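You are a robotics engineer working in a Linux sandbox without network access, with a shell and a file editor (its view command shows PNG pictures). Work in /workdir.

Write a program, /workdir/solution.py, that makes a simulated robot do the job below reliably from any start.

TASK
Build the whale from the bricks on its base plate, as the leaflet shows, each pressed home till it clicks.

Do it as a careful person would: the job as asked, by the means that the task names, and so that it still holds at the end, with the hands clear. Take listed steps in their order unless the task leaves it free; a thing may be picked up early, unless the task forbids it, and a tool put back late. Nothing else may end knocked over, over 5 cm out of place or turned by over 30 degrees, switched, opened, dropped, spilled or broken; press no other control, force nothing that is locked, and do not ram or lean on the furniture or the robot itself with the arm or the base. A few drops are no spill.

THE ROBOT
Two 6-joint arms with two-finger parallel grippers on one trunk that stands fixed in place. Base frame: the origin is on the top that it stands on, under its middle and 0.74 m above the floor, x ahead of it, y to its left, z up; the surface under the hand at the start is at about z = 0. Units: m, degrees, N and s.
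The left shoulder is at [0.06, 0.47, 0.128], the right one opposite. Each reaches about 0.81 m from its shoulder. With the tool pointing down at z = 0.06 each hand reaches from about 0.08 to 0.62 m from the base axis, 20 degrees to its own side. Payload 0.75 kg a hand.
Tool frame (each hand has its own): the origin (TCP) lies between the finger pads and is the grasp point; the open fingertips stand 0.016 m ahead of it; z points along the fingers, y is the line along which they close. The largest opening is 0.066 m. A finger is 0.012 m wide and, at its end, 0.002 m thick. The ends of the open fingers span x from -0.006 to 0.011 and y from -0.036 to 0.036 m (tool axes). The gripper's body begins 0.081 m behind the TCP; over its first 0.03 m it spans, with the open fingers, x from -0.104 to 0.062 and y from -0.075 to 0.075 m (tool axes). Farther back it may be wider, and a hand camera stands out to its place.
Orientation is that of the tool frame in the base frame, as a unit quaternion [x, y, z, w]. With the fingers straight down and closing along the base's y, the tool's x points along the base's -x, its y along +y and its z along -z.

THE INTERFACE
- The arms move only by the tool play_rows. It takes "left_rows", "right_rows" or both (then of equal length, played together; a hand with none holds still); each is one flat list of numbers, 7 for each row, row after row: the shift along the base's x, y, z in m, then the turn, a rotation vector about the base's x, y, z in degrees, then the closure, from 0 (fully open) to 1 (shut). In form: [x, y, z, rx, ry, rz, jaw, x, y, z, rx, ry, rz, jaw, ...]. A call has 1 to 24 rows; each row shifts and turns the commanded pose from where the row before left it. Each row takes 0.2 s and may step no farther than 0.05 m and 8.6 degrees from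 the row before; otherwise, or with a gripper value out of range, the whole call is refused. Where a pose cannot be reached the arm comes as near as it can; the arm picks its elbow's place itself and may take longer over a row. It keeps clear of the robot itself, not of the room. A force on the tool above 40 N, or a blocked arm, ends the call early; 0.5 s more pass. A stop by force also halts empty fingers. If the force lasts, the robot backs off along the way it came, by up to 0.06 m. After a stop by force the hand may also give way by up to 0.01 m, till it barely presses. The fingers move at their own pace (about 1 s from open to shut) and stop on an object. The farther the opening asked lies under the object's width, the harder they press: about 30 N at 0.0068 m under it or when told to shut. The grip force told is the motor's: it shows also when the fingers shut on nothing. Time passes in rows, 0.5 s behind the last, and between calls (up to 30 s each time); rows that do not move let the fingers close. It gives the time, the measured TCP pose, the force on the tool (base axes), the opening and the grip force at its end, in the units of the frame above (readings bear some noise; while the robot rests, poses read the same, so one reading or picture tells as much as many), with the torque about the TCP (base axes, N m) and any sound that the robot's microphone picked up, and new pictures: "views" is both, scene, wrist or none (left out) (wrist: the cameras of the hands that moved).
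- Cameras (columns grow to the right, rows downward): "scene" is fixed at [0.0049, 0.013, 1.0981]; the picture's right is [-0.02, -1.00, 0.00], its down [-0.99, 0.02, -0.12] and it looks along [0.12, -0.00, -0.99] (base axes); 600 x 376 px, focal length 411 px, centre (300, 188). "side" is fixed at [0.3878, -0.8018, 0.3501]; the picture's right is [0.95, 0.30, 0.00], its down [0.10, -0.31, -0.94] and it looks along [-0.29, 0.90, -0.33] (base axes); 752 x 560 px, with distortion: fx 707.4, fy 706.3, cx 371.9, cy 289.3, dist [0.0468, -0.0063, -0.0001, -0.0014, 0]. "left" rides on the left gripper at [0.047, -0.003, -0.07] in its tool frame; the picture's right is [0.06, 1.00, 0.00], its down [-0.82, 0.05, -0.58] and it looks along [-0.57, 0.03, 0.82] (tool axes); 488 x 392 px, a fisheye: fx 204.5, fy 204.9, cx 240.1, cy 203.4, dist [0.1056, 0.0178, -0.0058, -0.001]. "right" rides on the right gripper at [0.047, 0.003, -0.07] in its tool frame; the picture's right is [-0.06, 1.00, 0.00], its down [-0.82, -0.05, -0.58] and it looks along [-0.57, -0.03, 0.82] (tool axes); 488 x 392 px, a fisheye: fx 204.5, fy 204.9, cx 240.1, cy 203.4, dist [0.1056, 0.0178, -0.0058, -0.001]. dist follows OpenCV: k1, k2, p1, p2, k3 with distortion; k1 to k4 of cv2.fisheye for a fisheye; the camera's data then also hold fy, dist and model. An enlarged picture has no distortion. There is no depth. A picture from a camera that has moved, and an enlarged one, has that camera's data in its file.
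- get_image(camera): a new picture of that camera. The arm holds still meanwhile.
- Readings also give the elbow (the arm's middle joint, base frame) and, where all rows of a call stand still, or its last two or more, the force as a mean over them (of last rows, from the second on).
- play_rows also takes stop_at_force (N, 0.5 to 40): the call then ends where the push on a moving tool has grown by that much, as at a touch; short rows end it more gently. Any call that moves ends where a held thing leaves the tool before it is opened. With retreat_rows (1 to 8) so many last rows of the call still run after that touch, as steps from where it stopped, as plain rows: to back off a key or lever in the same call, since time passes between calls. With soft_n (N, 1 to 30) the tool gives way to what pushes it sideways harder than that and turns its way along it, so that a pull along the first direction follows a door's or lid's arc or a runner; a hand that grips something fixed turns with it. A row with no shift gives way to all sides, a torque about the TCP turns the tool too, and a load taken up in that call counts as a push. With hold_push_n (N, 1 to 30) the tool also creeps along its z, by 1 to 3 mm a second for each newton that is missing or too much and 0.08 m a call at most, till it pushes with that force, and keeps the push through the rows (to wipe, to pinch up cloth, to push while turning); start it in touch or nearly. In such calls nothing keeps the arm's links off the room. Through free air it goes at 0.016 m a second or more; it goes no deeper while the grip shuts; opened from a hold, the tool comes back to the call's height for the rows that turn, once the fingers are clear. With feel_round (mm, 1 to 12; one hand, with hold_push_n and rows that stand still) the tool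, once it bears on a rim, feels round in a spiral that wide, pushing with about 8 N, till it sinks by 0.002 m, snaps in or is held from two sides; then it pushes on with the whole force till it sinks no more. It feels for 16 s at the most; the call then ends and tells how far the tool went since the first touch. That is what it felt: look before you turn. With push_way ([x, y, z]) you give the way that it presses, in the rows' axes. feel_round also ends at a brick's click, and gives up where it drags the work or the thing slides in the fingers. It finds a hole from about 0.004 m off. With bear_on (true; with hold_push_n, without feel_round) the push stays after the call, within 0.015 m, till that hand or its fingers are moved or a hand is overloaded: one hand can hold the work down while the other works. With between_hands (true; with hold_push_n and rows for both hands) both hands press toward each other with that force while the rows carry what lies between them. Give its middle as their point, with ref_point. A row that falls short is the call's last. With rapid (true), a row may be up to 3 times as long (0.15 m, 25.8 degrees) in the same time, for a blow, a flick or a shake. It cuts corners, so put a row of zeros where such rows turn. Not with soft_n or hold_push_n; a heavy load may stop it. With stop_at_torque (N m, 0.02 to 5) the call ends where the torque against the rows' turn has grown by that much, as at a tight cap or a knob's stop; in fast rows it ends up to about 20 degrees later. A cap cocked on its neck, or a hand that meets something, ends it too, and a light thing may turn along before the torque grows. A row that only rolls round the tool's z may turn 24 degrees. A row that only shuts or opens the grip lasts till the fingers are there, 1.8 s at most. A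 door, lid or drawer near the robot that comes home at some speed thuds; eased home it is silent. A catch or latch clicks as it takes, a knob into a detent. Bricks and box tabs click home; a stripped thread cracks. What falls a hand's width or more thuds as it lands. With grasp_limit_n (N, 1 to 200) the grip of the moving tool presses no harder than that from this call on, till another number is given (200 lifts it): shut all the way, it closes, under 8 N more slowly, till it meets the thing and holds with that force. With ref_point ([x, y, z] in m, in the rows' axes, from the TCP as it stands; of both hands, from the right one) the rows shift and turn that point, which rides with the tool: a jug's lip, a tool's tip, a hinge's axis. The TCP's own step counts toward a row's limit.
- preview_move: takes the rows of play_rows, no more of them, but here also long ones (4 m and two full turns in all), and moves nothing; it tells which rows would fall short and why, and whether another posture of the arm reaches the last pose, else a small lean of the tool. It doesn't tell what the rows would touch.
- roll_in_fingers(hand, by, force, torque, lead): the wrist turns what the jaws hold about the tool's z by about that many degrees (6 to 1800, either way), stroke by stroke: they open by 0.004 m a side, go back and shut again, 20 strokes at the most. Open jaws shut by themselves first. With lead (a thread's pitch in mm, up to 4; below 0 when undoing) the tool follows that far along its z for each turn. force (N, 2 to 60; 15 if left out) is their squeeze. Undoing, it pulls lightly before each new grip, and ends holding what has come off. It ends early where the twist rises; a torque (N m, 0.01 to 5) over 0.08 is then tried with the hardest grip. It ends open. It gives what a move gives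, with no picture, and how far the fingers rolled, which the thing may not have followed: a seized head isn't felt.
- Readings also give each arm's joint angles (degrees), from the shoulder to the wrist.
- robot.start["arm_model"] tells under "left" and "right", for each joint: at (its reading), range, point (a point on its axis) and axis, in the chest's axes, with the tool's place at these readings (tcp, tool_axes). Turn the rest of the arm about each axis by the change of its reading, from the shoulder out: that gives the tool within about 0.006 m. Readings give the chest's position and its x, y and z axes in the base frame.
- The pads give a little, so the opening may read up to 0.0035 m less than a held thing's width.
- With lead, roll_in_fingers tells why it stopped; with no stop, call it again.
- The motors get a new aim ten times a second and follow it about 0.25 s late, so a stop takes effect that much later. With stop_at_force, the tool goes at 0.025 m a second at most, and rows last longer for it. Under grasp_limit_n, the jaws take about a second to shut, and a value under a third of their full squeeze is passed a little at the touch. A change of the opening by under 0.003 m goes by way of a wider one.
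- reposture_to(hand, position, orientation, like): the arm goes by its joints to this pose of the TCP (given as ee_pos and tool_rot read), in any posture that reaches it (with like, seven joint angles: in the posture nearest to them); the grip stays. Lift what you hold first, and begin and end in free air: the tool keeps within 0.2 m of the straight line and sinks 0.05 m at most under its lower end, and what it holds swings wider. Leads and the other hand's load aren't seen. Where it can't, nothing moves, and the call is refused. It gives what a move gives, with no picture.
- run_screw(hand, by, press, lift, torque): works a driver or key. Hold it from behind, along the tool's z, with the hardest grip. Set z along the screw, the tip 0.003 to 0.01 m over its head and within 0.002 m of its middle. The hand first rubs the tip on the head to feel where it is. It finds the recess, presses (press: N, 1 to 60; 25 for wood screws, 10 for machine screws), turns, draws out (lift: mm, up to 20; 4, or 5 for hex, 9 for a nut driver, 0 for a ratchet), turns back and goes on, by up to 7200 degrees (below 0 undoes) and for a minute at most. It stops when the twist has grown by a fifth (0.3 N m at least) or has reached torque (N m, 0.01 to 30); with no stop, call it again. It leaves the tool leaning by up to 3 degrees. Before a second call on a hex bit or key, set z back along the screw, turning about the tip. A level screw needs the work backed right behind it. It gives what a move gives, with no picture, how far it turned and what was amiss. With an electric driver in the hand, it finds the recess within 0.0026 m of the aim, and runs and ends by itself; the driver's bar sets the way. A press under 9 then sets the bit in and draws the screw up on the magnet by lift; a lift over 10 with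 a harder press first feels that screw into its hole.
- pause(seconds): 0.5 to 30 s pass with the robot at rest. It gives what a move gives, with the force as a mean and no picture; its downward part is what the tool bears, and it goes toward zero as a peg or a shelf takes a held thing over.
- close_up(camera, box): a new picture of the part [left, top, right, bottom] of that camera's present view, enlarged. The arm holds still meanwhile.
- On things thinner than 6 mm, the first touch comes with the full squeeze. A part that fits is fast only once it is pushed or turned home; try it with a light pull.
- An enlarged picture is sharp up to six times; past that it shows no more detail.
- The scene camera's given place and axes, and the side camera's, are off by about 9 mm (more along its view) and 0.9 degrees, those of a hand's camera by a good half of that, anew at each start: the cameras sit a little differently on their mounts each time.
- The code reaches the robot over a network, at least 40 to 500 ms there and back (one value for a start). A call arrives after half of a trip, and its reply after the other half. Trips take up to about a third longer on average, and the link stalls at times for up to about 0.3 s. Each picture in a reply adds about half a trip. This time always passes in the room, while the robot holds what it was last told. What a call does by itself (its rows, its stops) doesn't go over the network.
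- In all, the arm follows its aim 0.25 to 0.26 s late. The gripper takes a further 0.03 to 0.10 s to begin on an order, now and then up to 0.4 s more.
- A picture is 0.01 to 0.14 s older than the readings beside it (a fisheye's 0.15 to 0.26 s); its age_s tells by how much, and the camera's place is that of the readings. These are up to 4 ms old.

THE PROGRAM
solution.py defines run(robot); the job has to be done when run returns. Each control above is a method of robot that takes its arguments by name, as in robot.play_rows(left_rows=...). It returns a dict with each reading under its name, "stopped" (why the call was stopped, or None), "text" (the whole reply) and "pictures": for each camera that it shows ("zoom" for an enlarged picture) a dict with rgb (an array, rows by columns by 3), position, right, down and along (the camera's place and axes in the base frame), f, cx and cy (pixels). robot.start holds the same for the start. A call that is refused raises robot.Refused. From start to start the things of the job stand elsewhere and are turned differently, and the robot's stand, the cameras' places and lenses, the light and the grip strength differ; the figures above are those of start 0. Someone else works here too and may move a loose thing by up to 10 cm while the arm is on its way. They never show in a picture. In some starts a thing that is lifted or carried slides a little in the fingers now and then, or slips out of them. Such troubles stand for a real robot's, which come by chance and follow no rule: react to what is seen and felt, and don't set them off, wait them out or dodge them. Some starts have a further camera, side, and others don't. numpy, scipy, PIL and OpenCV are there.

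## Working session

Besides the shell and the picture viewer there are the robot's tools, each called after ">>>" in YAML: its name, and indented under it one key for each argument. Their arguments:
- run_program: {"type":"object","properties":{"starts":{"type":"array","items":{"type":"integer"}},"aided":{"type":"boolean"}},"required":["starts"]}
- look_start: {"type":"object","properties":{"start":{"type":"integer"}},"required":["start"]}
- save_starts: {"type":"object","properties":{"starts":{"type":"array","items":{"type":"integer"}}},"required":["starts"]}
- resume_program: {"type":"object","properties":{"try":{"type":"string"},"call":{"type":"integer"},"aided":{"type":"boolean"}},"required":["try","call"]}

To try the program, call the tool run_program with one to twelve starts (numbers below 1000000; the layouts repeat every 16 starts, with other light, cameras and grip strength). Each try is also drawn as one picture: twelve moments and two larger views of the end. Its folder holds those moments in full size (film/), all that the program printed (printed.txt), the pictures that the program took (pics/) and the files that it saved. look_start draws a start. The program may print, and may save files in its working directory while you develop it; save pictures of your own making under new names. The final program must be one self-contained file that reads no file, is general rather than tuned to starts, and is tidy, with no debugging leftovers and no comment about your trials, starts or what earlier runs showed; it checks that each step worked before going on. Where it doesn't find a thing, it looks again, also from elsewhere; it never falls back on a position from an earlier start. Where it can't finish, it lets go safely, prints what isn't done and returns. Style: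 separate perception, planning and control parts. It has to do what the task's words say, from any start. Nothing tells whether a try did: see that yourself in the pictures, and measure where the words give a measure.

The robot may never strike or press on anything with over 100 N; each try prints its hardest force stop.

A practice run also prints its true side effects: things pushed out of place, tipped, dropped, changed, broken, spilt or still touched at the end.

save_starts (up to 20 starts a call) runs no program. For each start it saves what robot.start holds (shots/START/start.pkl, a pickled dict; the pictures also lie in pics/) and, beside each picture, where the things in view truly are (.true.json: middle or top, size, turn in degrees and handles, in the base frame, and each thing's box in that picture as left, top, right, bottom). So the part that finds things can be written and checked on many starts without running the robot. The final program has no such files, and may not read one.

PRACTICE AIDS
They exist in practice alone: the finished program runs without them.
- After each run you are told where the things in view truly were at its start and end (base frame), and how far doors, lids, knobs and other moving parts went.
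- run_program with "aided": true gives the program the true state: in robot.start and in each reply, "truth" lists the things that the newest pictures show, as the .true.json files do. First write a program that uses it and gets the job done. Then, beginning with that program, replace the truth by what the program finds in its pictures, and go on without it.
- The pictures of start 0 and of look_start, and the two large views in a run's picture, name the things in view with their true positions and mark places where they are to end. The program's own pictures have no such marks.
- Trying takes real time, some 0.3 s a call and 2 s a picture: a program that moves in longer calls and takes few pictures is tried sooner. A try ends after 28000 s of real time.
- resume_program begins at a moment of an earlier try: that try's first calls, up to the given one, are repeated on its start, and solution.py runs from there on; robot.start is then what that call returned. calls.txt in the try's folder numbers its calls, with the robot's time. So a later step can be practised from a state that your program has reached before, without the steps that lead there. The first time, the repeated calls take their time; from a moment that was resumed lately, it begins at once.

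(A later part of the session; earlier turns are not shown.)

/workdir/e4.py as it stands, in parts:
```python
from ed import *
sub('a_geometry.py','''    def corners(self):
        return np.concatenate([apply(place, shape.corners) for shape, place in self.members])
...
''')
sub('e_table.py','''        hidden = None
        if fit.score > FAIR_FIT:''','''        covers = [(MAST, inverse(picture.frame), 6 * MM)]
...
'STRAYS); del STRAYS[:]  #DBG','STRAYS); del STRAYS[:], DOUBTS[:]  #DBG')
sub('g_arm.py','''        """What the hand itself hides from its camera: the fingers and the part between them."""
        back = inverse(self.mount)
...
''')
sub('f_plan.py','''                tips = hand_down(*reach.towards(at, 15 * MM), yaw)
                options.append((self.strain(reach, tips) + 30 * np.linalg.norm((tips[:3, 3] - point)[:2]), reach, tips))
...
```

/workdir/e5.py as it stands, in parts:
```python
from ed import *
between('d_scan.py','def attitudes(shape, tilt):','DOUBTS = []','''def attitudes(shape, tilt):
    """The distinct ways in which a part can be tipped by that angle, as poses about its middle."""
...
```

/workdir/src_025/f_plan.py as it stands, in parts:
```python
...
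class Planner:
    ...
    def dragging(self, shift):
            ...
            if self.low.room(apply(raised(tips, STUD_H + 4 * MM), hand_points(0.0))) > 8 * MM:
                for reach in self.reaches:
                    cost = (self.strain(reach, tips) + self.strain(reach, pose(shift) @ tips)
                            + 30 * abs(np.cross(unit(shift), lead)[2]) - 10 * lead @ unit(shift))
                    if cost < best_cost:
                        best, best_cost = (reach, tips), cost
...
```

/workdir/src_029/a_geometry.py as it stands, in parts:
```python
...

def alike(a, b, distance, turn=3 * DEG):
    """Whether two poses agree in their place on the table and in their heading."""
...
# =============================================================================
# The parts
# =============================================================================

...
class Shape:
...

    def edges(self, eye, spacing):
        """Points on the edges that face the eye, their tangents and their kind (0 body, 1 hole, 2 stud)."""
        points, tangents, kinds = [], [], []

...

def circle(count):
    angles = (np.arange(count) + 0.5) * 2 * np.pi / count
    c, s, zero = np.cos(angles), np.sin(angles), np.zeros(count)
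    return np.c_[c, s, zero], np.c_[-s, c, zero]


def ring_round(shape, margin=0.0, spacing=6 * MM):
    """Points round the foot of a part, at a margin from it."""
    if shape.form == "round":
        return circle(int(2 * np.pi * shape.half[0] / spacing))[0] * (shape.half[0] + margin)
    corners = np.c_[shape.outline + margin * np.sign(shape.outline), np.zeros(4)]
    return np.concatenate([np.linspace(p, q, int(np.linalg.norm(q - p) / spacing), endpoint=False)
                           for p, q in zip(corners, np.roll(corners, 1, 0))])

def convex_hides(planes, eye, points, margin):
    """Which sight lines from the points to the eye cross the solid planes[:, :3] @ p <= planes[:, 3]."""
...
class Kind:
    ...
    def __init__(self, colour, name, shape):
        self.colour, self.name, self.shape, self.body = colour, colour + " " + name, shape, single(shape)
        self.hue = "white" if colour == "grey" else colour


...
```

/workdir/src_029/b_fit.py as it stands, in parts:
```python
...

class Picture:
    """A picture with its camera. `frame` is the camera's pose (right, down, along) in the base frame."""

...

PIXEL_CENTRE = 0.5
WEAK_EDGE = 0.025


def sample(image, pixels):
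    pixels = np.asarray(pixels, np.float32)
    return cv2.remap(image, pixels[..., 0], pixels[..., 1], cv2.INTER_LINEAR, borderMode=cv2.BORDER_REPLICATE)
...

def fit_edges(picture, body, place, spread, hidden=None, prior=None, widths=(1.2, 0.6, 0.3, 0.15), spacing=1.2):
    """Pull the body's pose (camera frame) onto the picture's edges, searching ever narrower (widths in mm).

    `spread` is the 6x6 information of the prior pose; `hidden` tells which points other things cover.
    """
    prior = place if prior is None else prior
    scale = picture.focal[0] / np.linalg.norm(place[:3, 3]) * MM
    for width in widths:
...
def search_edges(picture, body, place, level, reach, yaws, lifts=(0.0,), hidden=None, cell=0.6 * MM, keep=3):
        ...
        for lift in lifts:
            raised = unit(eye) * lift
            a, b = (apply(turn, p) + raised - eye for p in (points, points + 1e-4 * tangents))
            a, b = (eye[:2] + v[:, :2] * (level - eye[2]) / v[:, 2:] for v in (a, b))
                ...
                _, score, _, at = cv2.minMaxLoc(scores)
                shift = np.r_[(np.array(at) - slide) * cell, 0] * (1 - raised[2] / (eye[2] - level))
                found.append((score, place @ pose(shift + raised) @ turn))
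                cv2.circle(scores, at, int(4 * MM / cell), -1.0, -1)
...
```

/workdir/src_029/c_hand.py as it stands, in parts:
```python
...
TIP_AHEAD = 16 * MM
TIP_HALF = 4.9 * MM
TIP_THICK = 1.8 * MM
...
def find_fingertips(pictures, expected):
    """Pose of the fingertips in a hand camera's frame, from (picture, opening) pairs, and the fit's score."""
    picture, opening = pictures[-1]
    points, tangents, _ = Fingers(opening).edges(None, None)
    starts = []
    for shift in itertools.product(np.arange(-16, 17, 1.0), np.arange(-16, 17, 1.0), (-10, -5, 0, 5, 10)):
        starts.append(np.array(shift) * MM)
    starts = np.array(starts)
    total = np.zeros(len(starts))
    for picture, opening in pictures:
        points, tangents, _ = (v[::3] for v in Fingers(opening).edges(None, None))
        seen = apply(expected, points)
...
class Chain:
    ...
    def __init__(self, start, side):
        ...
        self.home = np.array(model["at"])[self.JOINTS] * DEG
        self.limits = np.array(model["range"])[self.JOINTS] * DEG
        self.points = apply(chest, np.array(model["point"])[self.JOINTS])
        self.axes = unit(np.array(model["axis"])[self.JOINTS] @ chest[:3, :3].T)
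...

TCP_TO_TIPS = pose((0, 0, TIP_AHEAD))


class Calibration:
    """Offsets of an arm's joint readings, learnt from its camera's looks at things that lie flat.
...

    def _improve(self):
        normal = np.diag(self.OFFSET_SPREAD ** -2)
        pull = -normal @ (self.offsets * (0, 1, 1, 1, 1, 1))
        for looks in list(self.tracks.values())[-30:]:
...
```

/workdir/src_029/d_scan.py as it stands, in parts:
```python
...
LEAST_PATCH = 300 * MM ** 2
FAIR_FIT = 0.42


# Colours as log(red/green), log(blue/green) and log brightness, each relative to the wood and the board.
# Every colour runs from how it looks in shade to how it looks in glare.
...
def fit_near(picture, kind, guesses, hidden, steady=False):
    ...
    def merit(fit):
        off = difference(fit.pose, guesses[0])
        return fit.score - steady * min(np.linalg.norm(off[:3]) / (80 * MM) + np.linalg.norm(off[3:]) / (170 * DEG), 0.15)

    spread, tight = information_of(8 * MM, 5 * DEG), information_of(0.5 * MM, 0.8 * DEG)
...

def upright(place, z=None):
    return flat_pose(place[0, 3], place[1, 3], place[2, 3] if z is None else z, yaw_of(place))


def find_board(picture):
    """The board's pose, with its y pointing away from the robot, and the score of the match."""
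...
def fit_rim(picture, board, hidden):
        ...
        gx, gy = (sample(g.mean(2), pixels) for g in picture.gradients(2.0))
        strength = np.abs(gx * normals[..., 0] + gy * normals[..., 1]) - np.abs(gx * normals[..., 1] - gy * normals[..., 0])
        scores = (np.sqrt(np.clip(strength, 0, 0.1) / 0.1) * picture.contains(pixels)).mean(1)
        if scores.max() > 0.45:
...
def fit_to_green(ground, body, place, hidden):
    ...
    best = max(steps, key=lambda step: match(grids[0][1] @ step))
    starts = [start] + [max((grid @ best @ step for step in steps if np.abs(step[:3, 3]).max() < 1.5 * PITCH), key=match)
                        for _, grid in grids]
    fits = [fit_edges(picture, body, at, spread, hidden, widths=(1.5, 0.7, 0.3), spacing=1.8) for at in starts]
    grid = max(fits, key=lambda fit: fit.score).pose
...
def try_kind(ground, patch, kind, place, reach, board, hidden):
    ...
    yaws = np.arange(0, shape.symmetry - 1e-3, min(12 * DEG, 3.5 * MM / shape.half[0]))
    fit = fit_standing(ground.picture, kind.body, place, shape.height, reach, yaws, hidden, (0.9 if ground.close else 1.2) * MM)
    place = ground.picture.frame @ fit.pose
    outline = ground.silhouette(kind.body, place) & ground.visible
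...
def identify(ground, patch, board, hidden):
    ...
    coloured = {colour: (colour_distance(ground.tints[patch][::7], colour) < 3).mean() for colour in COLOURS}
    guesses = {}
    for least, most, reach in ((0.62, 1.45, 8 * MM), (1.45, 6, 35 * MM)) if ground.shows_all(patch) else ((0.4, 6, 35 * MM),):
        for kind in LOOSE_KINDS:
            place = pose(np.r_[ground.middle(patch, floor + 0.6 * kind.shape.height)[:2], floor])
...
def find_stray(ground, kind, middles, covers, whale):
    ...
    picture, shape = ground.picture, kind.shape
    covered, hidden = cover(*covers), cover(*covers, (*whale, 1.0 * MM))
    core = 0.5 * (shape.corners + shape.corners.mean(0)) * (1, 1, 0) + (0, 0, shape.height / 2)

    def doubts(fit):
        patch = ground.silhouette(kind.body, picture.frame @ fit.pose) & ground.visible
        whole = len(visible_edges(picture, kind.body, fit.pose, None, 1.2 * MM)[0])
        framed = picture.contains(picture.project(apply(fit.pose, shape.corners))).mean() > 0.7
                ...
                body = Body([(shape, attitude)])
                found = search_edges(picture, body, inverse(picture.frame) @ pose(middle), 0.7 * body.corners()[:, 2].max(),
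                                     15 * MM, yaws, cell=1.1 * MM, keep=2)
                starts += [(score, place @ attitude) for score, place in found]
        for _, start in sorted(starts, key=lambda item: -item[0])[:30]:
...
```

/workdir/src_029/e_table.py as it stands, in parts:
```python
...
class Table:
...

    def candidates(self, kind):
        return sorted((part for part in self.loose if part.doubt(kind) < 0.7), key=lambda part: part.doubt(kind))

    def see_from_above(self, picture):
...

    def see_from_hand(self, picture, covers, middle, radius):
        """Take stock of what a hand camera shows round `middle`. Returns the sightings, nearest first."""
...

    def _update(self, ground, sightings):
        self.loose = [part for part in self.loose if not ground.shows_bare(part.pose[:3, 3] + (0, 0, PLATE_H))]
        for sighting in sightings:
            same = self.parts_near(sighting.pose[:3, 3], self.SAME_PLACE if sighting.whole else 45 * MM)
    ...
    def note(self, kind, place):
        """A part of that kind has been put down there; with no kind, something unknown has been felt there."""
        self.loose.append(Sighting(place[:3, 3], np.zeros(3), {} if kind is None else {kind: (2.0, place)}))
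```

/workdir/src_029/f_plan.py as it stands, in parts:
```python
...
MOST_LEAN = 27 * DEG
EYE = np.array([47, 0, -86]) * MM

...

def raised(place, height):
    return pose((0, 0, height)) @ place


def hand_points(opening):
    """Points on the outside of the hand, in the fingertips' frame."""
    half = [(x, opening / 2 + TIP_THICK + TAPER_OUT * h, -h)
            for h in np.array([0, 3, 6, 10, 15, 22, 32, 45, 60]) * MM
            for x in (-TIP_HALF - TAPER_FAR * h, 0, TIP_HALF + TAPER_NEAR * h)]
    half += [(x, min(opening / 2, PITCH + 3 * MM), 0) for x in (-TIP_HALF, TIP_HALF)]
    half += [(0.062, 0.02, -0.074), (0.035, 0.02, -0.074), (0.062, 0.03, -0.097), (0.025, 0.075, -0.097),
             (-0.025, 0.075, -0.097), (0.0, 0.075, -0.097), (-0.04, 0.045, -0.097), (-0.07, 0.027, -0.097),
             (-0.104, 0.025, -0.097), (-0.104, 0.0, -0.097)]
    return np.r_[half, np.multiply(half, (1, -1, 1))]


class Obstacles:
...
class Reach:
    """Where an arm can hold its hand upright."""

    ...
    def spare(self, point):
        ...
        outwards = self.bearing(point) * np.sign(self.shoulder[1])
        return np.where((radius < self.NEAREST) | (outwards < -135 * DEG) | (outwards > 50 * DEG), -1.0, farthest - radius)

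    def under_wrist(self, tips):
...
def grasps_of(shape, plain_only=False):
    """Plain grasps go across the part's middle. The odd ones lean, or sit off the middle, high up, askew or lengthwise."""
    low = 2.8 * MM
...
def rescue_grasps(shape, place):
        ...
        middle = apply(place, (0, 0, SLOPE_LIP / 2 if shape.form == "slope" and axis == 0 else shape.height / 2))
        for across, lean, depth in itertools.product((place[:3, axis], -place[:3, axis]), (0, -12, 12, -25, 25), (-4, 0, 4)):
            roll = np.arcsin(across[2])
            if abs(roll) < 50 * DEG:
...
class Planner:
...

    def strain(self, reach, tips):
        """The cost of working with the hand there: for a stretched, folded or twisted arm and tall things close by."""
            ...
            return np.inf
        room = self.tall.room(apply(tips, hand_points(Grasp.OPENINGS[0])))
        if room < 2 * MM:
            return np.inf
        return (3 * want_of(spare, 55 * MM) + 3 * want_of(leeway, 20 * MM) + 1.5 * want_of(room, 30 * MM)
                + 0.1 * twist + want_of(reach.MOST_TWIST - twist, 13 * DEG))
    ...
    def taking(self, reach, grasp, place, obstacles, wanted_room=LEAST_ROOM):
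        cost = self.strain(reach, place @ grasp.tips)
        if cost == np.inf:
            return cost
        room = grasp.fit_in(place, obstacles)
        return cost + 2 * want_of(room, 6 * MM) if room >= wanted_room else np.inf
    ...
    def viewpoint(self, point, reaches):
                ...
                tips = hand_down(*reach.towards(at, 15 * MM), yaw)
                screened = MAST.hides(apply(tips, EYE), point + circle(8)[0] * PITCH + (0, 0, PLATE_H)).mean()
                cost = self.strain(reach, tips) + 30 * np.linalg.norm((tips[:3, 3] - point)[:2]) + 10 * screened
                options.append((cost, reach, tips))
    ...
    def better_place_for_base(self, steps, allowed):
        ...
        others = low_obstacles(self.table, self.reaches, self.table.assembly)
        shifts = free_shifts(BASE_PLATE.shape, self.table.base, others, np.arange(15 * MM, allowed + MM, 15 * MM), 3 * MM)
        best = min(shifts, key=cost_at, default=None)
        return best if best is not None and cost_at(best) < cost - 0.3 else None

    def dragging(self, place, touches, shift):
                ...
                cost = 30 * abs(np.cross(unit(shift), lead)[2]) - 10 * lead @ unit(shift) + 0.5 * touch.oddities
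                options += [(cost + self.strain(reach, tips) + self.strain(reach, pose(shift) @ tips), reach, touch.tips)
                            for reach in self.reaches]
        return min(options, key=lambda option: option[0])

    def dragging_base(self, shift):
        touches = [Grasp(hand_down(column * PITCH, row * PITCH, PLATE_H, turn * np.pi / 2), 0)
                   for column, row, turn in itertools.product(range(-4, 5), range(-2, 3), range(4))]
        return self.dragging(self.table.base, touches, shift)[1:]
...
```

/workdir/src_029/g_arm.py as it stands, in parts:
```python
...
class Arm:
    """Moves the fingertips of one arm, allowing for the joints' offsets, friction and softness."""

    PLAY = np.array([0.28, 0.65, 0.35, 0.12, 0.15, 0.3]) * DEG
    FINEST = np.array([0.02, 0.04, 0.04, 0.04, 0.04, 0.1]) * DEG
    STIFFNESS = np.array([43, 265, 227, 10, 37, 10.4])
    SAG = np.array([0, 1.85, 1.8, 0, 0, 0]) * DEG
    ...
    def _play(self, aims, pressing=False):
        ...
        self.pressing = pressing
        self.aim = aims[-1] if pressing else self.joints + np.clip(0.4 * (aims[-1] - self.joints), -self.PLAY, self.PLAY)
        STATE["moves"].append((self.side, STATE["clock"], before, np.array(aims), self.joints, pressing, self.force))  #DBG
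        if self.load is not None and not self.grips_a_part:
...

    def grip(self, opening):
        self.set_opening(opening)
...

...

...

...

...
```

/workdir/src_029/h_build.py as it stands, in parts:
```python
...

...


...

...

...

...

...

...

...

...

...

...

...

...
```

```bash
cd /workdir && cat > e6.py <<'E'
from ed import *
import ast,re,os
# ---------------------------------------------------------------- geometry
s=open('src/a_geometry.py').read()
open('src/a_geometry.py','w').write('''"""Builds the whale of the leaflet from loose bricks, with two arms.

Perception  fits the known forms of the parts to the edges in the pictures. The overhead camera maps the table;
            the hands' cameras identify each part and measure it, in the fingers too, against the base plate.
Planning    chooses the arm, the grasp and the route, and a spot to hand a part over where no arm can do it alone.
Control     takes a part, sets it lightly on the studs until it is seen to lie right, and presses it until it is
            heard to click and seen to be down. After a setback it looks again and goes on from where the part is.
"""

'''+s)
sub('a_geometry.py',
'''def ring_round(shape, margin=0.0, spacing=6 * MM):
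    """Points round the foot of a part, at a margin from it."""
    if shape.form == "round":
        return circle(int(2 * np.pi * shape.half[0] / spacing))[0] * (shape.half[0] + margin)
    corners = np.c_[shape.outline + margin * np.sign(shape.outline), np.zeros(4)]
''','''def ring_round(shape, spacing=6 * MM):
    """Points round the foot of a part."""
    if shape.form == "round":
        return circle(int(2 * np.pi * shape.half[0] / spacing))[0] * shape.half[0]
    corners = np.c_[shape.outline, np.zeros(4)]
''',
'''        self.hue = "white" if colour == "grey" else colour
''','',
'''def circle(count):
    angles = (np.arange(count) + 0.5) * 2 * np.pi / count
    c, s, zero = np.cos(angles), np.sin(angles), np.zeros(count)
    return np.c_[c, s, zero], np.c_[-s, c, zero]


''','',
'''def alike(a, b, distance''','''def raised(place, height):
    return pose((0, 0, height)) @ place


def upright(place, z=None):
    return flat_pose(place[0, 3], place[1, 3], place[2, 3] if z is None else z, yaw_of(place))


def circle(count):
    """Points evenly round the unit circle, and its tangents there."""
    angles = (np.arange(count) + 0.5) * 2 * np.pi / count
    c, s, zero = np.cos(angles), np.sin(angles), np.zeros(count)
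    return np.c_[c, s, zero], np.c_[-s, c, zero]


def alike(a, b, distance''',
'''def convex_hides(planes''','''def surroundings(place, shape, margin):
    """The corners of a box round a part."""
    low, high = np.r_[-shape.half - margin, 0], np.r_[shape.half + margin, shape.height + STUD_H]
    return apply(place, list(itertools.product(*zip(low, high))))


def convex_hides(planes''',
'''    def edges(self, eye, spacing):
        found = []''','''    def edges(self, eye, spacing):
        """The members' edges, without what they hide of each other."""
        found = []''',
'''    def edges(self, eye, spacing):
        points, tangents = [], []''','''    def edges(self, eye, spacing):
        """The rim's upper edges; from close by, also those of its foot that face the eye."""
        points, tangents = [], []''',
'# The parts\n','# The things on the table, and the leaflet\n')
sub('f_plan.py','''def raised(place, height):
    return pose((0, 0, height)) @ place


''','')
# ---------------------------------------------------------------- fit
sub('b_fit.py',
'''PIXEL_CENTRE = 0.5
WEAK_EDGE = 0.025


''','',
'''
class Picture:''','''
PIXEL_CENTRE = 0.5
WEAK_EDGE = 0.025


class Picture:''',
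'hidden=None, prior=None, widths','hidden=None, widths',
'''    `spread` is the 6x6 information of the prior pose; `hidden` tells which points other things cover.
    """
    prior = place if prior is None else prior
''','''    `spread` is the 6x6 information of the given pose; `hidden` tells which points other things cover.
    """
    prior = place
''',
'''            raised = unit(eye) * lift
            a, b = (apply(turn, p) + raised - eye''','''            nearer = unit(eye) * lift
            a, b = (apply(turn, p) + nearer - eye''',
'(1 - raised[2] / (eye[2] - level))','(1 - nearer[2] / (eye[2] - level))',
'pose(shift + raised) @ turn','pose(shift + nearer) @ turn')
sub('c_hand.py',
'''        self.limits = np.array(model["range"])[self.JOINTS] * DEG
''','',
'''TCP_TO_TIPS = pose((0, 0, TIP_AHEAD))


''','',
'TIP_HALF = 4.9','TCP_TO_TIPS = pose((0, 0, TIP_AHEAD))\nTIP_HALF = 4.9',
'''    def edges(self, eye, spacing):
        near, far''','''    def edges(self, _eye=None, _spacing=None):
        """The edges of the fingers' ends that their own camera sees."""
        near, far''',
'''    picture, opening = pictures[-1]
    points, tangents, _ = Fingers(opening).edges(None, None)
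    starts = []
    for shift in itertools.product(np.arange(-16, 17, 1.0), np.arange(-16, 17, 1.0), (-10, -5, 0, 5, 10)):
        starts.append(np.array(shift) * MM)
    starts = np.array(starts)
''','''    starts = np.array(list(itertools.product(range(-16, 17), range(-16, 17), range(-10, 11, 5)))) * MM
''',
'Fingers(opening).edges(None, None))','Fingers(opening).edges())',
'''    def _improve(self):
''','''    def _improve(self):
        """One step of robust least squares; the unknown place of each track's thing is projected out."""
''')
# ---------------------------------------------------------------- scan
sub('d_scan.py',
'''def upright(place, z=None):
    return flat_pose(place[0, 3], place[1, 3], place[2, 3] if z is None else z, yaw_of(place))


''','',
'''        return fit.score - steady * min(np.linalg.norm(off[:3]) / (80 * MM) + np.linalg.norm(off[3:]) / (170 * DEG), 0.15)
''','''        surprise = np.linalg.norm(off[:3]) / (80 * MM) + np.linalg.norm(off[3:]) / (170 * DEG)
        return fit.score - steady * min(surprise, 0.15)
''',
'''        strength = np.abs(gx * normals[..., 0] + gy * normals[..., 1]) - np.abs(gx * normals[..., 1] - gy * normals[..., 0])
''','''        nx, ny = normals[..., 0], normals[..., 1]
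        strength = np.abs(gx * nx + gy * ny) - np.abs(gx * ny - gy * nx)
''',
'''    starts = [start] + [max((grid @ best @ step for step in steps if np.abs(step[:3, 3]).max() < 1.5 * PITCH), key=match)
                        for _, grid in grids]
''','''    short_steps = [step for step in steps if np.abs(step[:3, 3]).max() < 1.5 * PITCH]
    starts = [start] + [max((grid @ best @ step for step in short_steps), key=match) for _, grid in grids]
''',
'''    fit = fit_standing(ground.picture, kind.body, place, shape.height, reach, yaws, hidden, (0.9 if ground.close else 1.2) * MM)
''','''    cell = (0.9 if ground.close else 1.2) * MM
    fit = fit_standing(ground.picture, kind.body, place, shape.height, reach, yaws, hidden, cell)
''',
'''    guesses = {}
    for least, most, reach in ((0.62, 1.45, 8 * MM), (1.45, 6, 35 * MM)) if ground.shows_all(patch) else ((0.4, 6, 35 * MM),):
''','''    rounds = ((0.62, 1.45, 8 * MM), (1.45, 6, 35 * MM)) if ground.shows_all(patch) else ((0.4, 6, 35 * MM),)
    guesses = {}
    for least, most, reach in rounds:
''',
'''                found = search_edges(picture, body, inverse(picture.frame) @ pose(middle), 0.7 * body.corners()[:, 2].max(),
                                     15 * MM, yaws, cell=1.1 * MM, keep=2)
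''','''                found = search_edges(picture, body, inverse(picture.frame) @ pose(middle),
                                     0.7 * body.corners()[:, 2].max(), 15 * MM, yaws, cell=1.1 * MM, keep=2)
''',
'''    def doubts(fit):
''','''    def doubts(fit):
        """What speaks against a fit: bare ground or a wrong colour in it, the whale showing through, a steep tilt."""
''',
'''def find_board(picture):''','''def overhead_picture(robot, zoom=4):
    """The scene camera's picture, with the work area put together from enlarged tiles."""
    data = dict(robot.get_image(camera="scene")["pictures"]["scene"])
    whole = Picture(data)
    mosaic = cv2.resize(whole.rgb, None, fx=zoom, fy=zoom, interpolation=cv2.INTER_CUBIC)
    area = np.array([(x, y, 0) for x in np.arange(-0.06, 0.53, 0.02) for y in np.arange(-0.52, 0.6, 0.02)])
    pixels = whole.project(apply(inverse(whole.frame), area))
    size = whole.size // zoom
    for corner in np.unique(pixels[whole.contains(pixels)] // size, axis=0).astype(int) * size:
        box = np.r_[corner, np.minimum(corner + size, whole.size)]
        tile = robot.close_up(camera="scene", box=box.tolist())["pictures"]["zoom"]["rgb"]
        piece = mosaic[box[1] * zoom:box[3] * zoom, box[0] * zoom:box[2] * zoom]
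        tile = cv2.resize(tile, piece.shape[1::-1])
        piece[:] = np.clip(tile * (piece.mean((0, 1)) / np.maximum(tile.mean((0, 1)), 1)), 0, 255)
    data.update({key: data[key] * zoom for key in ("f", "fy", "cx", "cy") if key in data}, rgb=mosaic)
    return Picture(data)


def find_board(picture):''',
'''FAIR_FIT = 0.42


''','''FAIR_FIT = 0.42

''')
# ---------------------------------------------------------------- table
sub('e_table.py',
'''    def see_from_hand(self''','''    def track_base(self, picture, base, covers):
        """The base plate's pose, from a picture that shows it close to `base`; or None."""
        whale, hidden = self.assembly, cover(*covers)
        fit = fit_edges(picture, whale, inverse(picture.frame) @ base, information_of(8 * MM, 3 * DEG), hidden)
        if fit.score < 0.5:
            level = whale.corners()[:, 2].mean()
            fit = max(fit, fit_standing(picture, whale, base, level, 7 * MM, np.arange(-2, 3, 2) * DEG, hidden),
                      key=lambda item: item.score)
        shot("seat", picture, (whale, fit))  #DBG
        log("  base %.2f" % fit.score, "moved", show(difference(picture.frame @ fit.pose, base)))  #DBG
        if fit.score < FAIR_FIT:
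            return None
        self.base = self.standing(picture.frame @ fit.pose)
        return picture.frame @ fit.pose

    def shows_base_down(self, picture, base, covers):
        """Whether the picture shows the base plate still standing at `base`, neither lifted nor tipped."""
        fit = fit_edges(picture, self.assembly, inverse(picture.frame) @ base, information_of(8 * MM, 3 * DEG),
                        cover(*covers))
        moved = difference(picture.frame @ fit.pose, base)
        log("base down %.2f" % fit.score, show(moved))  #DBG
        return fit.score >= FAIR_FIT and moved[2] <= 4 * MM and np.linalg.norm(moved[3:5]) <= 2.5 * DEG

    def see_part(self, picture, covers, kind, place, flat):
        """The fit of a loose part that should lie at `place`, flat or otherwise."""
        hidden = cover(*covers, (self.assembly, inverse(picture.frame) @ self.base, -1 * MM))
        if not flat:
            return fit_near(picture, kind, [inverse(picture.frame) @ place], hidden)
        yaws = np.arange(-6, 7, 3) * DEG
        return fit_standing(picture, kind.body, place, kind.shape.height, 7 * MM, yaws, hidden, 0.6 * MM)

    def see_seated(self, picture, covers, step, base, height):
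        """The fit of the step's part, which should lie about that high over its seat on the base plate at `base`."""
        base = inverse(picture.frame) @ base
        hidden = cover(*covers, (self.assembly, base, -0.3 * MM))
        return fit_near(picture, step.kind, [base @ step.seat @ pose((0, 0, height))], hidden, steady=True)

    def see_from_hand(self''',
'''    def _update(self, ground, sightings):
''','''    def _update(self, ground, sightings):
        """Strike out parts that are seen to be gone; a sighting replaces what was known of its place, if better."""
''',
'self.loose.append(Sighting(place[:3, 3], np.zeros(3),','self.loose.insert(0, Sighting(place[:3, 3], np.zeros(3),',
'''    def candidates(self, kind):
''','''    def candidates(self, kind):
        """The loose parts that may be of that kind, the likeliest first."""
''')
# ---------------------------------------------------------------- plan
sub('f_plan.py',
'''        return np.where((radius < self.NEAREST) | (outwards < -135 * DEG) | (outwards > 50 * DEG), -1.0, farthest - radius)
''','''        barred = (radius < self.NEAREST) | (outwards < -135 * DEG) | (outwards > 50 * DEG)
        return np.where(barred, -1.0, farthest - radius)
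''',
'"""Plain grasps go across the part\'s middle. The odd ones lean, or sit off the middle, high up, askew or lengthwise."""',
'"""Plain grasps go across the middle. The odd ones lean, or sit off the middle, high up, askew or lengthwise."""',
'''        for across, lean, depth in itertools.product((place[:3, axis], -place[:3, axis]), (0, -12, 12, -25, 25), (-4, 0, 4)):
''','''        for sign, lean, depth in itertools.product((1, -1), (0, -12, 12, -25, 25), (-4, 0, 4)):
            across = sign * place[:3, axis]
''',
'''        shifts = free_shifts(BASE_PLATE.shape, self.table.base, others, np.arange(15 * MM, allowed + MM, 15 * MM), 3 * MM)
        best = min(shifts, key=cost_at, default=None)
''','''        lengths = np.arange(15 * MM, allowed + MM, 15 * MM)
        best = min(free_shifts(BASE_PLATE.shape, self.table.base, others, lengths, 3 * MM), key=cost_at, default=None)
''',
'''                options += [(cost + self.strain(reach, tips) + self.strain(reach, pose(shift) @ tips), reach, touch.tips)
                            for reach in self.reaches]
''','''                for reach in self.reaches:
                    strain = self.strain(reach, tips) + self.strain(reach, pose(shift) @ tips)
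                    options.append((cost + strain, reach, touch.tips))
''',
'''        room = self.tall.room(apply(tips, hand_points(Grasp.OPENINGS[0])))
        if room < 2 * MM:''','''        room = self.elbow_room(tips)
        if room < 2 * MM:''',
'1.5 * want_of(room, 30 * MM)','2.5 * want_of(room, 30 * MM)',
'''    def strain(self, reach, tips):''','''    def elbow_room(self, tips):
        """How far the hand stays from the tall things."""
        return self.tall.room(apply(tips, hand_points(Grasp.OPENINGS[0])))

    def strain(self, reach, tips):''',
'''        cost = self.strain(reach, place @ grasp.tips)
        if cost == np.inf:
            return cost
''','''        """The cost of taking the part at `place` with that grasp; sets the grasp's opening."""
        cost = self.strain(reach, place @ grasp.tips)
        if cost == np.inf or (reach.caution and self.elbow_room(place @ grasp.tips) < reach.caution):
            return np.inf
''',
'EYE = np.array([47, 0, -86]) * MM','CAMERA_FROM_TIPS = np.array([47, 0, -86]) * MM',
'''                screened = MAST.hides(apply(tips, EYE), point + circle(8)[0] * PITCH + (0, 0, PLATE_H)).mean()
''','''                eye = apply(tips, CAMERA_FROM_TIPS)
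                screened = MAST.hides(eye, point + circle(8)[0] * PITCH + (0, 0, PLATE_H)).mean()
''',
'''    """Where an arm can hold its hand upright."""''','''    """Where an arm can hold its hand upright. `caution` is a further distance to keep from the robot itself."""''',
'''    def dragging_base(self, shift):
''','''    def dragging_base(self, shift):
        """The arm's reach and the grip among the base plate's studs to drag it by the shift."""
''')
# ---------------------------------------------------------------- arm
sub('g_arm.py',
'''        self.aim = aims[-1] if pressing else self.joints + np.clip(0.4 * (aims[-1] - self.joints), -self.PLAY, self.PLAY)
''','''        lead = np.clip(0.4 * (aims[-1] - self.joints), -self.PLAY, self.PLAY)
        self.aim = aims[-1] if pressing else self.joints + lead
''',
'''    def learn_from(self''','''    def see_load(self, picture, whale=(), steady=True):
        """See how the part sits in the fingers; it may have slid or swung. The whale's cover may hide some of it."""
        swings = [pose(rotation=rot((0, angle * DEG, 0))) for angle in (0, -14, 14, -28, 28)]
        fit = fit_near(picture, self.load, [inverse(self.mount) @ swing @ self.held for swing in swings],
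                       cover(self.covers()[0], *whale), steady)
        shot("held", picture, (self.load.body, fit))  #DBG
        log("  held %.2f" % fit.score, "slid", show(difference(self.mount @ fit.pose, self.held)), "at", (self.mount @ fit.pose)[:3, 3] / MM)  #DBG
        if fit.score < FAIR_FIT - 0.07:
            raise Setback("the %s is not to be seen in the fingers" % self.load.name)
        self.held = self.mount @ fit.pose

    def learn_from(self''',
'''        """Measure where the camera sits on the hand; returns the score of the match."""''','''        """Measure where the camera sits on the hand; returns that pose and the score of the match."""''',
'''    """Moves the fingertips of one arm, allowing for the joints' offsets, friction and softness."""
''','''    """Moves the fingertips of one arm, allowing for the joints' offsets, friction and softness.

    `load` is the kind of part in the fingers and `held` its pose in their frame; `mount` is the camera's.
    """
''',
'''    def relax(self):
''','''    def relax(self):
        """Take the push off, without moving away."""
''',
'''    def grip(self, opening):
''','''    def grip(self, opening):
        """Move the fingers to this opening now; at 0 they shut on whatever is between them."""
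''')
# ---------------------------------------------------------------- job
src=open('src/h_build.py').read();lines=src.split('\n');tree=ast.parse(src)
def text(n): return '\n'.join(lines[min([n.lineno]+[d.lineno for d in n.decorator_list])-1:n.end_lineno])+'\n'
F={n.name:text(n) for n in tree.body if isinstance(n,ast.FunctionDef)}
M={n.name:text(n) for c in tree.body if isinstance(c,ast.ClassDef) for n in c.body if isinstance(n,ast.FunctionDef)}
def rep(name,*pairs):
    for a,b in zip(pairs[::2],pairs[1::2]):
        assert M[name].count(a)==1,(name,a);M[name]=M[name].replace(a,b)
def doc(name,t):
    head,rest=M[name].split('):\n',1);M[name]=head+'):\n        """%s"""\n'%t+rest
def banner(t): return '\n\n# '+'='*77+'\n# '+t+'\n# '+'='*77+'\n\n'
def rule(t): return ('    # --- %s '%t).ljust(79,'-')+'\n'
def methods(*names): return '\n'.join(rule(n[1:]) if n[0]=='#' else M[n] for n in names)
open('src/f_plan.py','a').write(banner('Planning: a part over its seat')+'\n\n'.join(F[n] for n in('studs_under','finger_room','lie_of','side_step')))
rep('survey','self.overhead_picture()','overhead_picture(self.robot)')
rep('get_bearings','''        self.survey()
''','''        for arm in arms:
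            self.park(arm)
        self.survey()
''')
rep('scan','self.measure_grip(arm, picture)','arm.see_load(picture)')
rep('look_down_on','self.measure_grip(arm, picture)','arm.see_load(picture)')
rep('lift','self.measure_grip(arm, arm.look(','arm.see_load(arm.look(')
rep('set_on','self.measure_grip(arm, picture, base)','arm.see_load(picture, [(table.assembly, inverse(picture.frame) @ base, -0.5 * MM)])',
    'self.measure_base(arm, picture','self.measure_base(picture')
M['measure_base']='''    def measure_base(self, picture, base, covers):
        base = self.table.track_base(picture, base, covers)
        if base is None:
            raise Setback("the base plate is not where it was")
        return base
'''
M['comes_free']='''    def comes_free(self, arm):
        """Raise the held part a little and see whether the base plate stays down; if it comes along, go back."""
        start, area = arm.tips, surroundings(self.table.base, BASE_PLATE.shape, 15 * MM)
        self.on_studs = True
        base = self.measure_base(arm.look(area), self.table.base, arm.covers())
        arm.rise(10 * MM)
        self.on_studs = not self.table.shows_base_down(arm.look(area), base, arm.covers())
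        if self.on_studs:
            arm.follow([start], 5 * MM)
        return not self.on_studs
'''
i=M['close_in'].index('        hidden = cover(');j=M['close_in'].index('        shot("take"')
M['close_in']=M['close_in'][:i]+'        fit = table.see_part(picture, arm.covers(), kind, place, flat)\n'+M['close_in'][j:]
rep('close_in','''        return upright(arm.learn_from(fit, floor=floor_at(table.board, place[:3, 3]))) if flat else arm.camera @ fit.pose
''','''        if flat:
            return upright(arm.learn_from(fit, floor=floor_at(table.board, place[:3, 3])))
        return arm.camera @ fit.pose
''')
rep('take','''            if arm.reach.leeway(goal) < 15 * MM:
                arm.reach.caution += max(arm.reach.leeway(goal), 0) + 4 * MM
            else:
                self.wanted_room += 1.5 * MM
''','''            self.grow_cautious(arm.reach, goal)
''')
M['grow_cautious']='''    def grow_cautious(self, reach, tips):
        """The hand was held up on its way to that pose: keep farther from the robot itself, or from other parts."""
        near = min(reach.leeway(tips), self.planner.elbow_room(tips) - reach.caution)
        if near < 15 * MM:
            reach.caution += max(near, 0) + 4 * MM
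        else:
            self.wanted_room += 1.5 * MM
'''
rep('press_home','''            back = inverse(picture.frame)
            base = self.measure_base(arm, picture, base, arm.covers() + [(kind.body, back @ base @ step.seat, 3 * MM)])
            hidden = cover(*arm.covers(), (self.table.assembly, back @ base, -0.3 * MM))
            fit = fit_near(picture, kind, [back @ base @ step.seat @ pose((0, 0, 0 if self.ear.clicked else 2 * MM))], hidden, True)
''','''            part = (kind.body, inverse(picture.frame) @ base @ step.seat, 3 * MM)
            base = self.measure_base(picture, base, arm.covers() + [part])
            fit = self.table.see_seated(picture, arm.covers(), step, base, 0 if self.ear.clicked else 2 * MM)
''','''                return print("The %s is down, but no click was heard." % kind.name)
''','''                print("The %s is down, but no click was heard." % kind.name)
                return
''','''            middle = np.r_[np.clip(studs.mean(0)[:2], shape.studs.min(0), shape.studs.max(0)), shape.height + STUD_H]
            top = hand_down(*apply(base @ step.seat @ lies, middle), hand_yaw(arm.tips))
            arm.grip(PITCH - TIP_THICK)
            arm.follow([raised(top, arm.tips[2, 3] - top[2, 3]), raised(top, 4 * MM)], 8 * MM)
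            arm.hop(top, 3.0)
            arm.press(min(14 + 2 * len(studs) + 6 * pushes, 33), max(lies[2, 3], 0))
            arm.relax()
            arm.rise(16 * MM)
            arm.grip(44 * MM)
''','''            middle = np.r_[np.clip(studs.mean(0)[:2], shape.studs.min(0), shape.studs.max(0)), shape.height + STUD_H]
            force = min(14 + 2 * len(studs) + 6 * pushes, 33)
            self.push_studs(arm, apply(base @ step.seat @ lies, middle), force, max(lies[2, 3], 0))
''')
M['push_studs']='''    @staticmethod
    def push_studs(arm, point, force, gap):
        """Set the fingertips on the studs at both sides of the point, push them down by the gap, and draw back."""
        top = hand_down(*point, hand_yaw(arm.tips))
        arm.grip(PITCH - TIP_THICK)
        arm.follow([raised(top, arm.tips[2, 3] - top[2, 3]), raised(top, 4 * MM)], 8 * MM)
        arm.hop(top, 3.0)
        arm.press(force, gap)
        arm.relax()
        arm.rise(16 * MM)
        arm.grip(44 * MM)
'''
for n in('come_close','drag','let_go'):
    M[n]='    @staticmethod\n'+M[n].replace('(self, ','(',1);assert 'self' not in M[n]
rep('find_fallen','''        spots = sorted(spots + [table.base[:3, 3], self.lost_at], key=lambda spot: np.linalg.norm((spot - self.lost_at)[:2]))
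''','''        spots += [table.base[:3, 3], self.lost_at]
        spots.sort(key=lambda spot: np.linalg.norm((spot - self.lost_at)[:2]))
''')
rep('recover','''            return self.put_down(arm, next(step for step in LEAFLET if step.kind is load), arm.reach)
''','''            self.put_down(arm, LEAFLET[len(table.built)], arm.reach)
            return
''')
rep('put_down','''                return self.let_go(arm, 44 * MM)
''','''                self.let_go(arm, 44 * MM)
                return
''')
doc('park',"Take the hand out of the other arm's way and out of the overhead camera's view.")
doc('travel','Carry the hand to the goal; only one arm at a time is over the table.')
doc('lift','Raise the part that has been taken, and see how it sits in the fingers.')
doc('seat','Put the held part on its seat and press it home.')
open('src/h_look.py','w').write(banner('Control: getting about and looking round')+'''class Surveyor:
    """Moves the arms over the table and keeps its map up to date.

    `lost_at` is where a part was last in the fingers, for as long as its whereabouts are in doubt.
    """

    LOOKOUTS = [(0.07, 0.24), (0.22, 0.47), (0.13, 0.07), (0.24, 0.26), (0.4, 0.46), (0.36, 0.22), (0.28, 0.05)]

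    def __init__(self, robot):
        self.robot, self.ear, self.table = robot, Ear(), Table()
        self.arms = {arm.reach: arm for arm in (Arm(robot, "left", self.ear), Arm(robot, "right", self.ear))}
        self.at_work = self.lost_at = None

'''+methods('planner','#getting about','park','travel','go_over','go_over_seat','#taking stock','survey','choose_heading','get_bearings','find_fingers','scan','sweep',
 '#looking at the base plate','view_base','look_down_on','measure_base','views_of'))
open('src/i_handle.py','w').write(banner('Control: taking, laying down and seating a part')+'''class Handler(Surveyor):
    """Handles single parts, and checks each move with the hand's camera.

    `on_studs` tells that the held part may be caught on the whale's studs, so that it must not be lifted blindly;
    `left_at` is where a part that did not go home was last seen.
    """

    RESTING, ENTERED = STUD_H + 0.1 * MM, STUD_H - 1.8 * MM

    def __init__(self, robot):
        super().__init__(robot)
        self.wanted_room = Planner.LEAST_ROOM
        self.on_studs, self.left_at = False, None

'''+methods('#taking and laying down','close_in','take','grow_cautious','drop_caution','lift','comes_free','put_down','let_go',
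 '#dragging things into reach','drag','bring_base_into_reach','drag_free','#seating','seat','set_on','come_close','press_on','press_home','push_studs'))
M['tries']='''    @staticmethod
    def succeeds(action, *arguments):
        """Do something, and tell whether it went well. A refused call counts as a setback like any other."""
        try:
            action(*arguments)
        except Exception as setback:
            print("Setback:", setback)
            log("SETBACK", setback); STATE["setbacks"] += 1  #DBG
            if not isinstance(setback, Setback): import traceback; print(traceback.format_exc()[-900:])  #DBG
            return False
        return True

    def persist(self, action, *arguments):
        """Do something, and after a setback get free and try again. Tells whether it was done."""
        for attempt in range(self.ATTEMPTS):
            if (attempt == 0 or self.succeeds(self.recover)) and self.succeeds(action, *arguments):
                return True
            if max(arm.clock for arm in self.arms.values()) > self.PATIENCE:
                break
            if STATE["setbacks"] >= STATE["most"]: break  #DBG
        return False
'''
M['build']='''    def build(self):
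        """Do the leaflet's steps in their order, each only once the one before it is done."""
        if not self.persist(self.get_bearings):
            return
        self.persist(self.sweep, 0.85, lambda: sum(part.known for part in self.table.loose) >= len(LEAFLET))
        for step in LEAFLET:
            log("==== STEP", len(self.table.built), step.kind.name)  #DBG
            self.drop_caution()
            self.lost_at, self.left_at, self.ear.clicked = None, None, False
            if not self.persist(self.add, step):
                return
            self.table.built.append(step)
            save()  #DBG

    def withdraw(self):
        """Lay down whatever is still held, and take the hand away."""
        if len(self.table.built) < len(LEAFLET):
            self.persist(self.recover)
        if self.at_work is not None:
            self.persist(self.park, self.at_work)
'''
open('src/j_build.py','w').write(banner('Control: the job')+'''class Builder(Handler):
    """Builds the whale step by step, and gets over setbacks. Past `PATIENCE` seconds it tries nothing twice."""

    ATTEMPTS = 8
    PATIENCE = 2000
    RELAY_COST = 1.3

'''+methods('build','add','#fetching a part','fetch','find','search','#after a setback','tries','recover','find_fallen','retrieve')+'''

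def run(robot):
    builder = Builder(robot)
    builder.build()
    builder.withdraw()
    left = [step.kind.name for step in LEAFLET[len(builder.table.built):]]
    print("Not placed: " + ", ".join(left) if left else "The whale is built.")
    save(); print("clock", STATE["clock"])  #DBG
''')
os.remove('src/h_build.py')
E
python3 e6.py && python3 lint.py && ./build.sh final; python3 - <<'E'
import ast,glob
def names(fs):
    o=set()
    for f in fs:
        for n in ast.walk(ast.parse(open(f).read())):
            if isinstance(n,ast.FunctionDef): o.add(n.name)
    return o
a,b=names(glob.glob('/workdir/src_029/*.py')),names(glob.glob('/workdir/src/*.py'));print('gone',a-b,'new',b-a)
src=open('/workdir/solution.py').read();t=ast.parse(src)
stored={n.attr for n in ast.walk(t) if isinstance(n,ast.Attribute) and isinstance(n.ctx,ast.Store)}|b|{n.id for n in ast.walk(t) if isinstance(n,ast.Name) and isinstance(n.ctx,ast.Store)}
print({n.attr for n in ast.walk(t) if isinstance(n,ast.Attribute) and n.attr not in stored and not(isinstance(n.value,ast.Name) and n.value.id in('np','cv2','itertools'))})
E
```

```text
unused arg edges _eye
unused arg edges _spacing
undefined set()
no docstring: []
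2609 lines
2609 solution.py
gone {'measure_grip', 'clock', 'finish'} new {'see_seated', 'grow_cautious', 'shows_base_down', 'push_studs', 'withdraw', 'succeeds', 'see_part', 'track_base', 'see_load', 'elbow_room'}
{'splitlines', 'close_up', 'from_quat', 'insert', 'astype', 'as_rotvec', 'tolist', 'get_image', 'pinv', 'T', 'mean', 'rfind', 'copy', 'join', 'setdefault', 'ravel', 'sum', 'from_matrix', 'min', 'reshape', 'any', 'startswith', 'as_matrix', 'fromkeys', 'round', 'append', 'max', 'all', 'argmax', 'pop', 'update', 'get', 'sort', 'play_rows'}
```

```bash
cd /workdir && grep -v '#DBG$' src/j_build.py | sed -n '1,60p;95,140p'; grep -v '#DBG$' src/i_handle.py | sed -n '20,85p'; grep -n "measure_base\|see_load" src/*.py | cut -c1-150
```

```text
# =============================================================================
# Control: the job
# =============================================================================

class Builder(Handler):
    """Builds the whale step by step, and gets over setbacks. Past `PATIENCE` seconds it tries nothing twice."""

    ATTEMPTS = 8
    PATIENCE = 2000
    RELAY_COST = 1.3

    def build(self):
        """Do the leaflet's steps in their order, each only once the one before it is done."""
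        if not self.persist(self.get_bearings):
            return
        self.persist(self.sweep, 0.85, lambda: sum(part.known for part in self.table.loose) >= len(LEAFLET))
        for step in LEAFLET:
            self.drop_caution()
            self.lost_at, self.left_at, self.ear.clicked = None, None, False
            if not self.persist(self.add, step):
                return
            self.table.built.append(step)

    def withdraw(self):
        """Lay down whatever is still held, and take the hand away."""
        if len(self.table.built) < len(LEAFLET):
            self.persist(self.recover)
        if self.at_work is not None:
            self.persist(self.park, self.at_work)

    def add(self, step):
        """Fetch the step's part, seat it and check it; after a setback, go on from where the part is."""
        if self.lost_at is not None and self.retrieve(step):
            return
        self.bring_base_into_reach()
        self.seat(self.fetch(step), step)

    # --- fetching a part -----------------------------------------------------

    def fetch(self, step):
        """Returns the arm that now holds the step's part; the other arm brings the part nearer if need be."""
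        for relays in range(4):
            arm, part, grasp, direct = self.find(step, self.RELAY_COST * 4 ** relays)
            self.take(arm, step.kind, upright(part.pose), grasp)
            self.lift(arm)
            if direct:
                return arm
            self.put_down(arm, step, self.planner.best_seater(step)[1])
        raise Setback("the %s can't be brought to its seat" % step.kind.name)

    def find(self, step, relay_cost):
        """Bring a hand over a part of the step's kind and make sure of it. Returns how to take it."""
        table, arm, seen, searches = self.table, None, [], 0
        for attempt in range(12):
            if not table.candidates(step.kind):
                arm, seen, searches = None, [], searches + 1
                if searches > 3:
                    break
            action(*arguments)
        except Exception as setback:
            print("Setback:", setback)
            return False
        return True

    def persist(self, action, *arguments):
        """Do something, and after a setback get free and try again. Tells whether it was done."""
        for attempt in range(self.ATTEMPTS):
            if (attempt == 0 or self.succeeds(self.recover)) and self.succeeds(action, *arguments):
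                return True
            if max(arm.clock for arm in self.arms.values()) > self.PATIENCE:
                break
        return False

    def recover(self):
        """Get the hand free and empty, and see what lies under it."""
        arm, table = self.at_work, self.table
        if arm is None:
            return
        load, arm.load = arm.load, None
        caught = self.on_studs or arm.stopped
        arm.relax()
        arm.grip((1 - arm.closure) * OPEN_WIDTH)
        if load is not None and arm.grips_a_part and not caught:
            arm.load = load
            arm.rise(25 * MM)
            self.put_down(arm, LEAFLET[len(table.built)], arm.reach)
            return
        if arm.closure == 1 and arm.opening > 4 * MM:
            self.let_go(arm, max(arm.opening + 4 * MM, 38 * MM))
        arm.rise(max(LOOSE_TOP + Planner.HOVER - arm.tips[2, 3], 15 * MM))
        arm.grip(OPEN_WIDTH)
        if load is not None:
            self.lost_at = arm.tips[:3, 3]
        known = [part for part in table.loose if part.kind is load and part.score > Sighting.CLEAR]
        self.scan(arm)
        if sum(part.kind is load and part.score > Sighting.CLEAR for part in table.loose) > len(known):
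            self.lost_at = None

    def find_fallen(self, step):
        """The pose of the step's part if it lies tipped over on the table or anyhow on the whale; else None."""
        table, kind = self.table, step.kind
        spots = [part.pose[:3, 3] for part in table.loose
                 if part.score < Sighting.CLEAR and colour_distance(part.tint, kind.colour) < 4]
        spots += [table.base[:3, 3], self.lost_at]

    # --- taking and laying down ----------------------------------------------

    def close_in(self, arm, kind, place, grip, flat=True):
        """Bring the fingers just above the part at `place` and look at it once more; returns its pose."""
        table, goal = self.table, place @ grip
        over = raised(goal, max(apply(place, kind.shape.corners)[:, 2].max() + STUD_H + 8 * MM - goal[2, 3],
                                self.planner.low.lift_over(apply(goal, arm.outline()), 0.0) + 5 * MM))
        level = raised(goal, arm.tips[2, 3] - goal[2, 3])
        if abs(wrap(hand_yaw(goal) - hand_yaw(arm.tips))) > 20 * DEG:
            self.travel(arm, level)
        arm.follow([level, over], 15 * MM)
        picture = arm.look(surroundings(place, kind.shape, 8 * MM))
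        fit = table.see_part(picture, arm.covers(), kind, place, flat)
        if fit.score < FAIR_FIT:
            raise Setback("the %s is no longer where it was" % kind.name)
        if flat:
            return upright(arm.learn_from(fit, floor=floor_at(table.board, place[:3, 3])))
        return arm.camera @ fit.pose

    def take(self, arm, kind, place, grasp, flat=True):
        """Shut the fingers on the part that lies at `place`."""
        arm.set_opening(grasp.opening)
        place = self.close_in(arm, kind, place, grasp.tips, flat)
        goal = place @ grasp.tips
        arm.follow([raised(goal, arm.tips[2, 3] - goal[2, 3]), goal], 8 * MM)
        if not arm.settle(goal, 0.9 * MM if grasp.tips[2, 3] < PLATE_H else 2 * MM):
            self.grow_cautious(arm.reach, goal)
            raise Setback("the fingers don't get down beside the %s" % kind.name)
        arm.grip(0.0)
        if not arm.grips_a_part:
            raise Setback("the fingers missed the %s" % kind.name)
        arm.load, arm.held = kind, inverse(arm.tips) @ place
        arm.held[1, 3] = inverse(grasp.tips)[1, 3]
        self.on_studs, self.lost_at = False, None
        self.table.forget(*self.table.parts_near(place[:3, 3], Table.SAME_PLACE))

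    def grow_cautious(self, reach, tips):
        """The hand was held up on its way to that pose: keep farther from the robot itself, or from other parts."""
        near = min(reach.leeway(tips), self.planner.elbow_room(tips) - reach.caution)
        if near < 15 * MM:
            reach.caution += max(near, 0) + 4 * MM
        else:
            self.wanted_room += 1.5 * MM

    def drop_caution(self):
        self.wanted_room = Planner.LEAST_ROOM
        for reach in self.arms:
            reach.caution = 0.0

    def lift(self, arm):
        """Raise the part that has been taken, and see how it sits in the fingers."""
        arm.rise(22 * MM)
        self.ear.clicked = False
        arm.see_load(arm.look(surroundings(arm.tips @ arm.held, arm.load.shape, 8 * MM)), steady=False)

    def comes_free(self, arm):
        """Raise the held part a little and see whether the base plate stays down; if it comes along, go back."""
        start, area = arm.tips, surroundings(self.table.base, BASE_PLATE.shape, 15 * MM)
        self.on_studs = True
        base = self.measure_base(arm.look(area), self.table.base, arm.covers())
        arm.rise(10 * MM)
        self.on_studs = not self.table.shows_base_down(arm.look(area), base, arm.covers())
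        if self.on_studs:
            arm.follow([start], 5 * MM)
        return not self.on_studs
src/g_arm.py:243:    def see_load(self, picture, whale=(), steady=True):
src/h_look.py:124:            arm.see_load(picture)
src/h_look.py:177:                arm.see_load(picture)
src/h_look.py:191:    def measure_base(self, picture, base, covers):
src/i_handle.py:77:        arm.see_load(arm.look(surroundings(arm.tips @ arm.held, arm.load.shape, 8 * MM)), steady=False)
src/i_handle.py:83:        base = self.measure_base(arm.look(area), self.table.base, arm.covers())
src/i_handle.py:203:            arm.see_load(picture, [(table.assembly, inverse(picture.frame) @ base, -0.5 * MM)])
src/i_handle.py:204:            base = self.measure_base(picture, base, arm.covers())
src/i_handle.py:234:            base = self.measure_base(picture, base, arm.covers() + [part])
```

```bash
cd /workdir && export OMP_NUM_THREADS=1; ./build.sh final && grep -c "DBG\|STATE\|log(\|shot(" solution.py; cp solution.py sol_030.py; python3 t11.py 2>&1 | cut -c1-100
```

```text
2609 solution.py
4
 0 n12 0.9:0.1 L>! L R L R R L R> L L>! L L t4
 1 n12 0.8:0.1 L> L> R L> R R R R L> R L>! R t4
 2 n12 2.2:0.7 L L R L L(4.6) R L R L L>! L R t2
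 3 n12 1.0:0.1 L L R L R R L>! L L L>! L R t2
 4 n12 0.5:0.1 L L L L R R L R L L L R t1
 5 n12 0.4:0.1 L> L> R R R R L> R L> L> L> R t6
 6 n12 0.9:0.3 L> L R R(2.8) R R>! L R L L> L>! R t4
 7 n12 0.7:0.1 L L> R L> L R L> R L> L L R(4.3) t3
 8 n12 0.5:0.1 L L R L R R L R L L>! L R t3
 9 n12 2.8:1.2 L L R> L R> R> L R> L L L R> t4
10 n12 1.1:0.1 L L L L R> R>! L R> L L L R> t4
11 n12 4.3:1.3 L> L R L>! L> R L R> L L> L> R t5
12 n12 1.6:0.5 L L L L> L R> L R L> L L R> t3
13 n12 0.8:0.1 L> L> R L> R R L> R R L> L> R t4
14 n12 25.8:[-21.21 -21.21   0.  ]0.7 L> L> R L> R R R R L> L> L> R t6
15 n12 0.8:0.1 L L R> L R>(3.0) L R> R> L L L L t3
```

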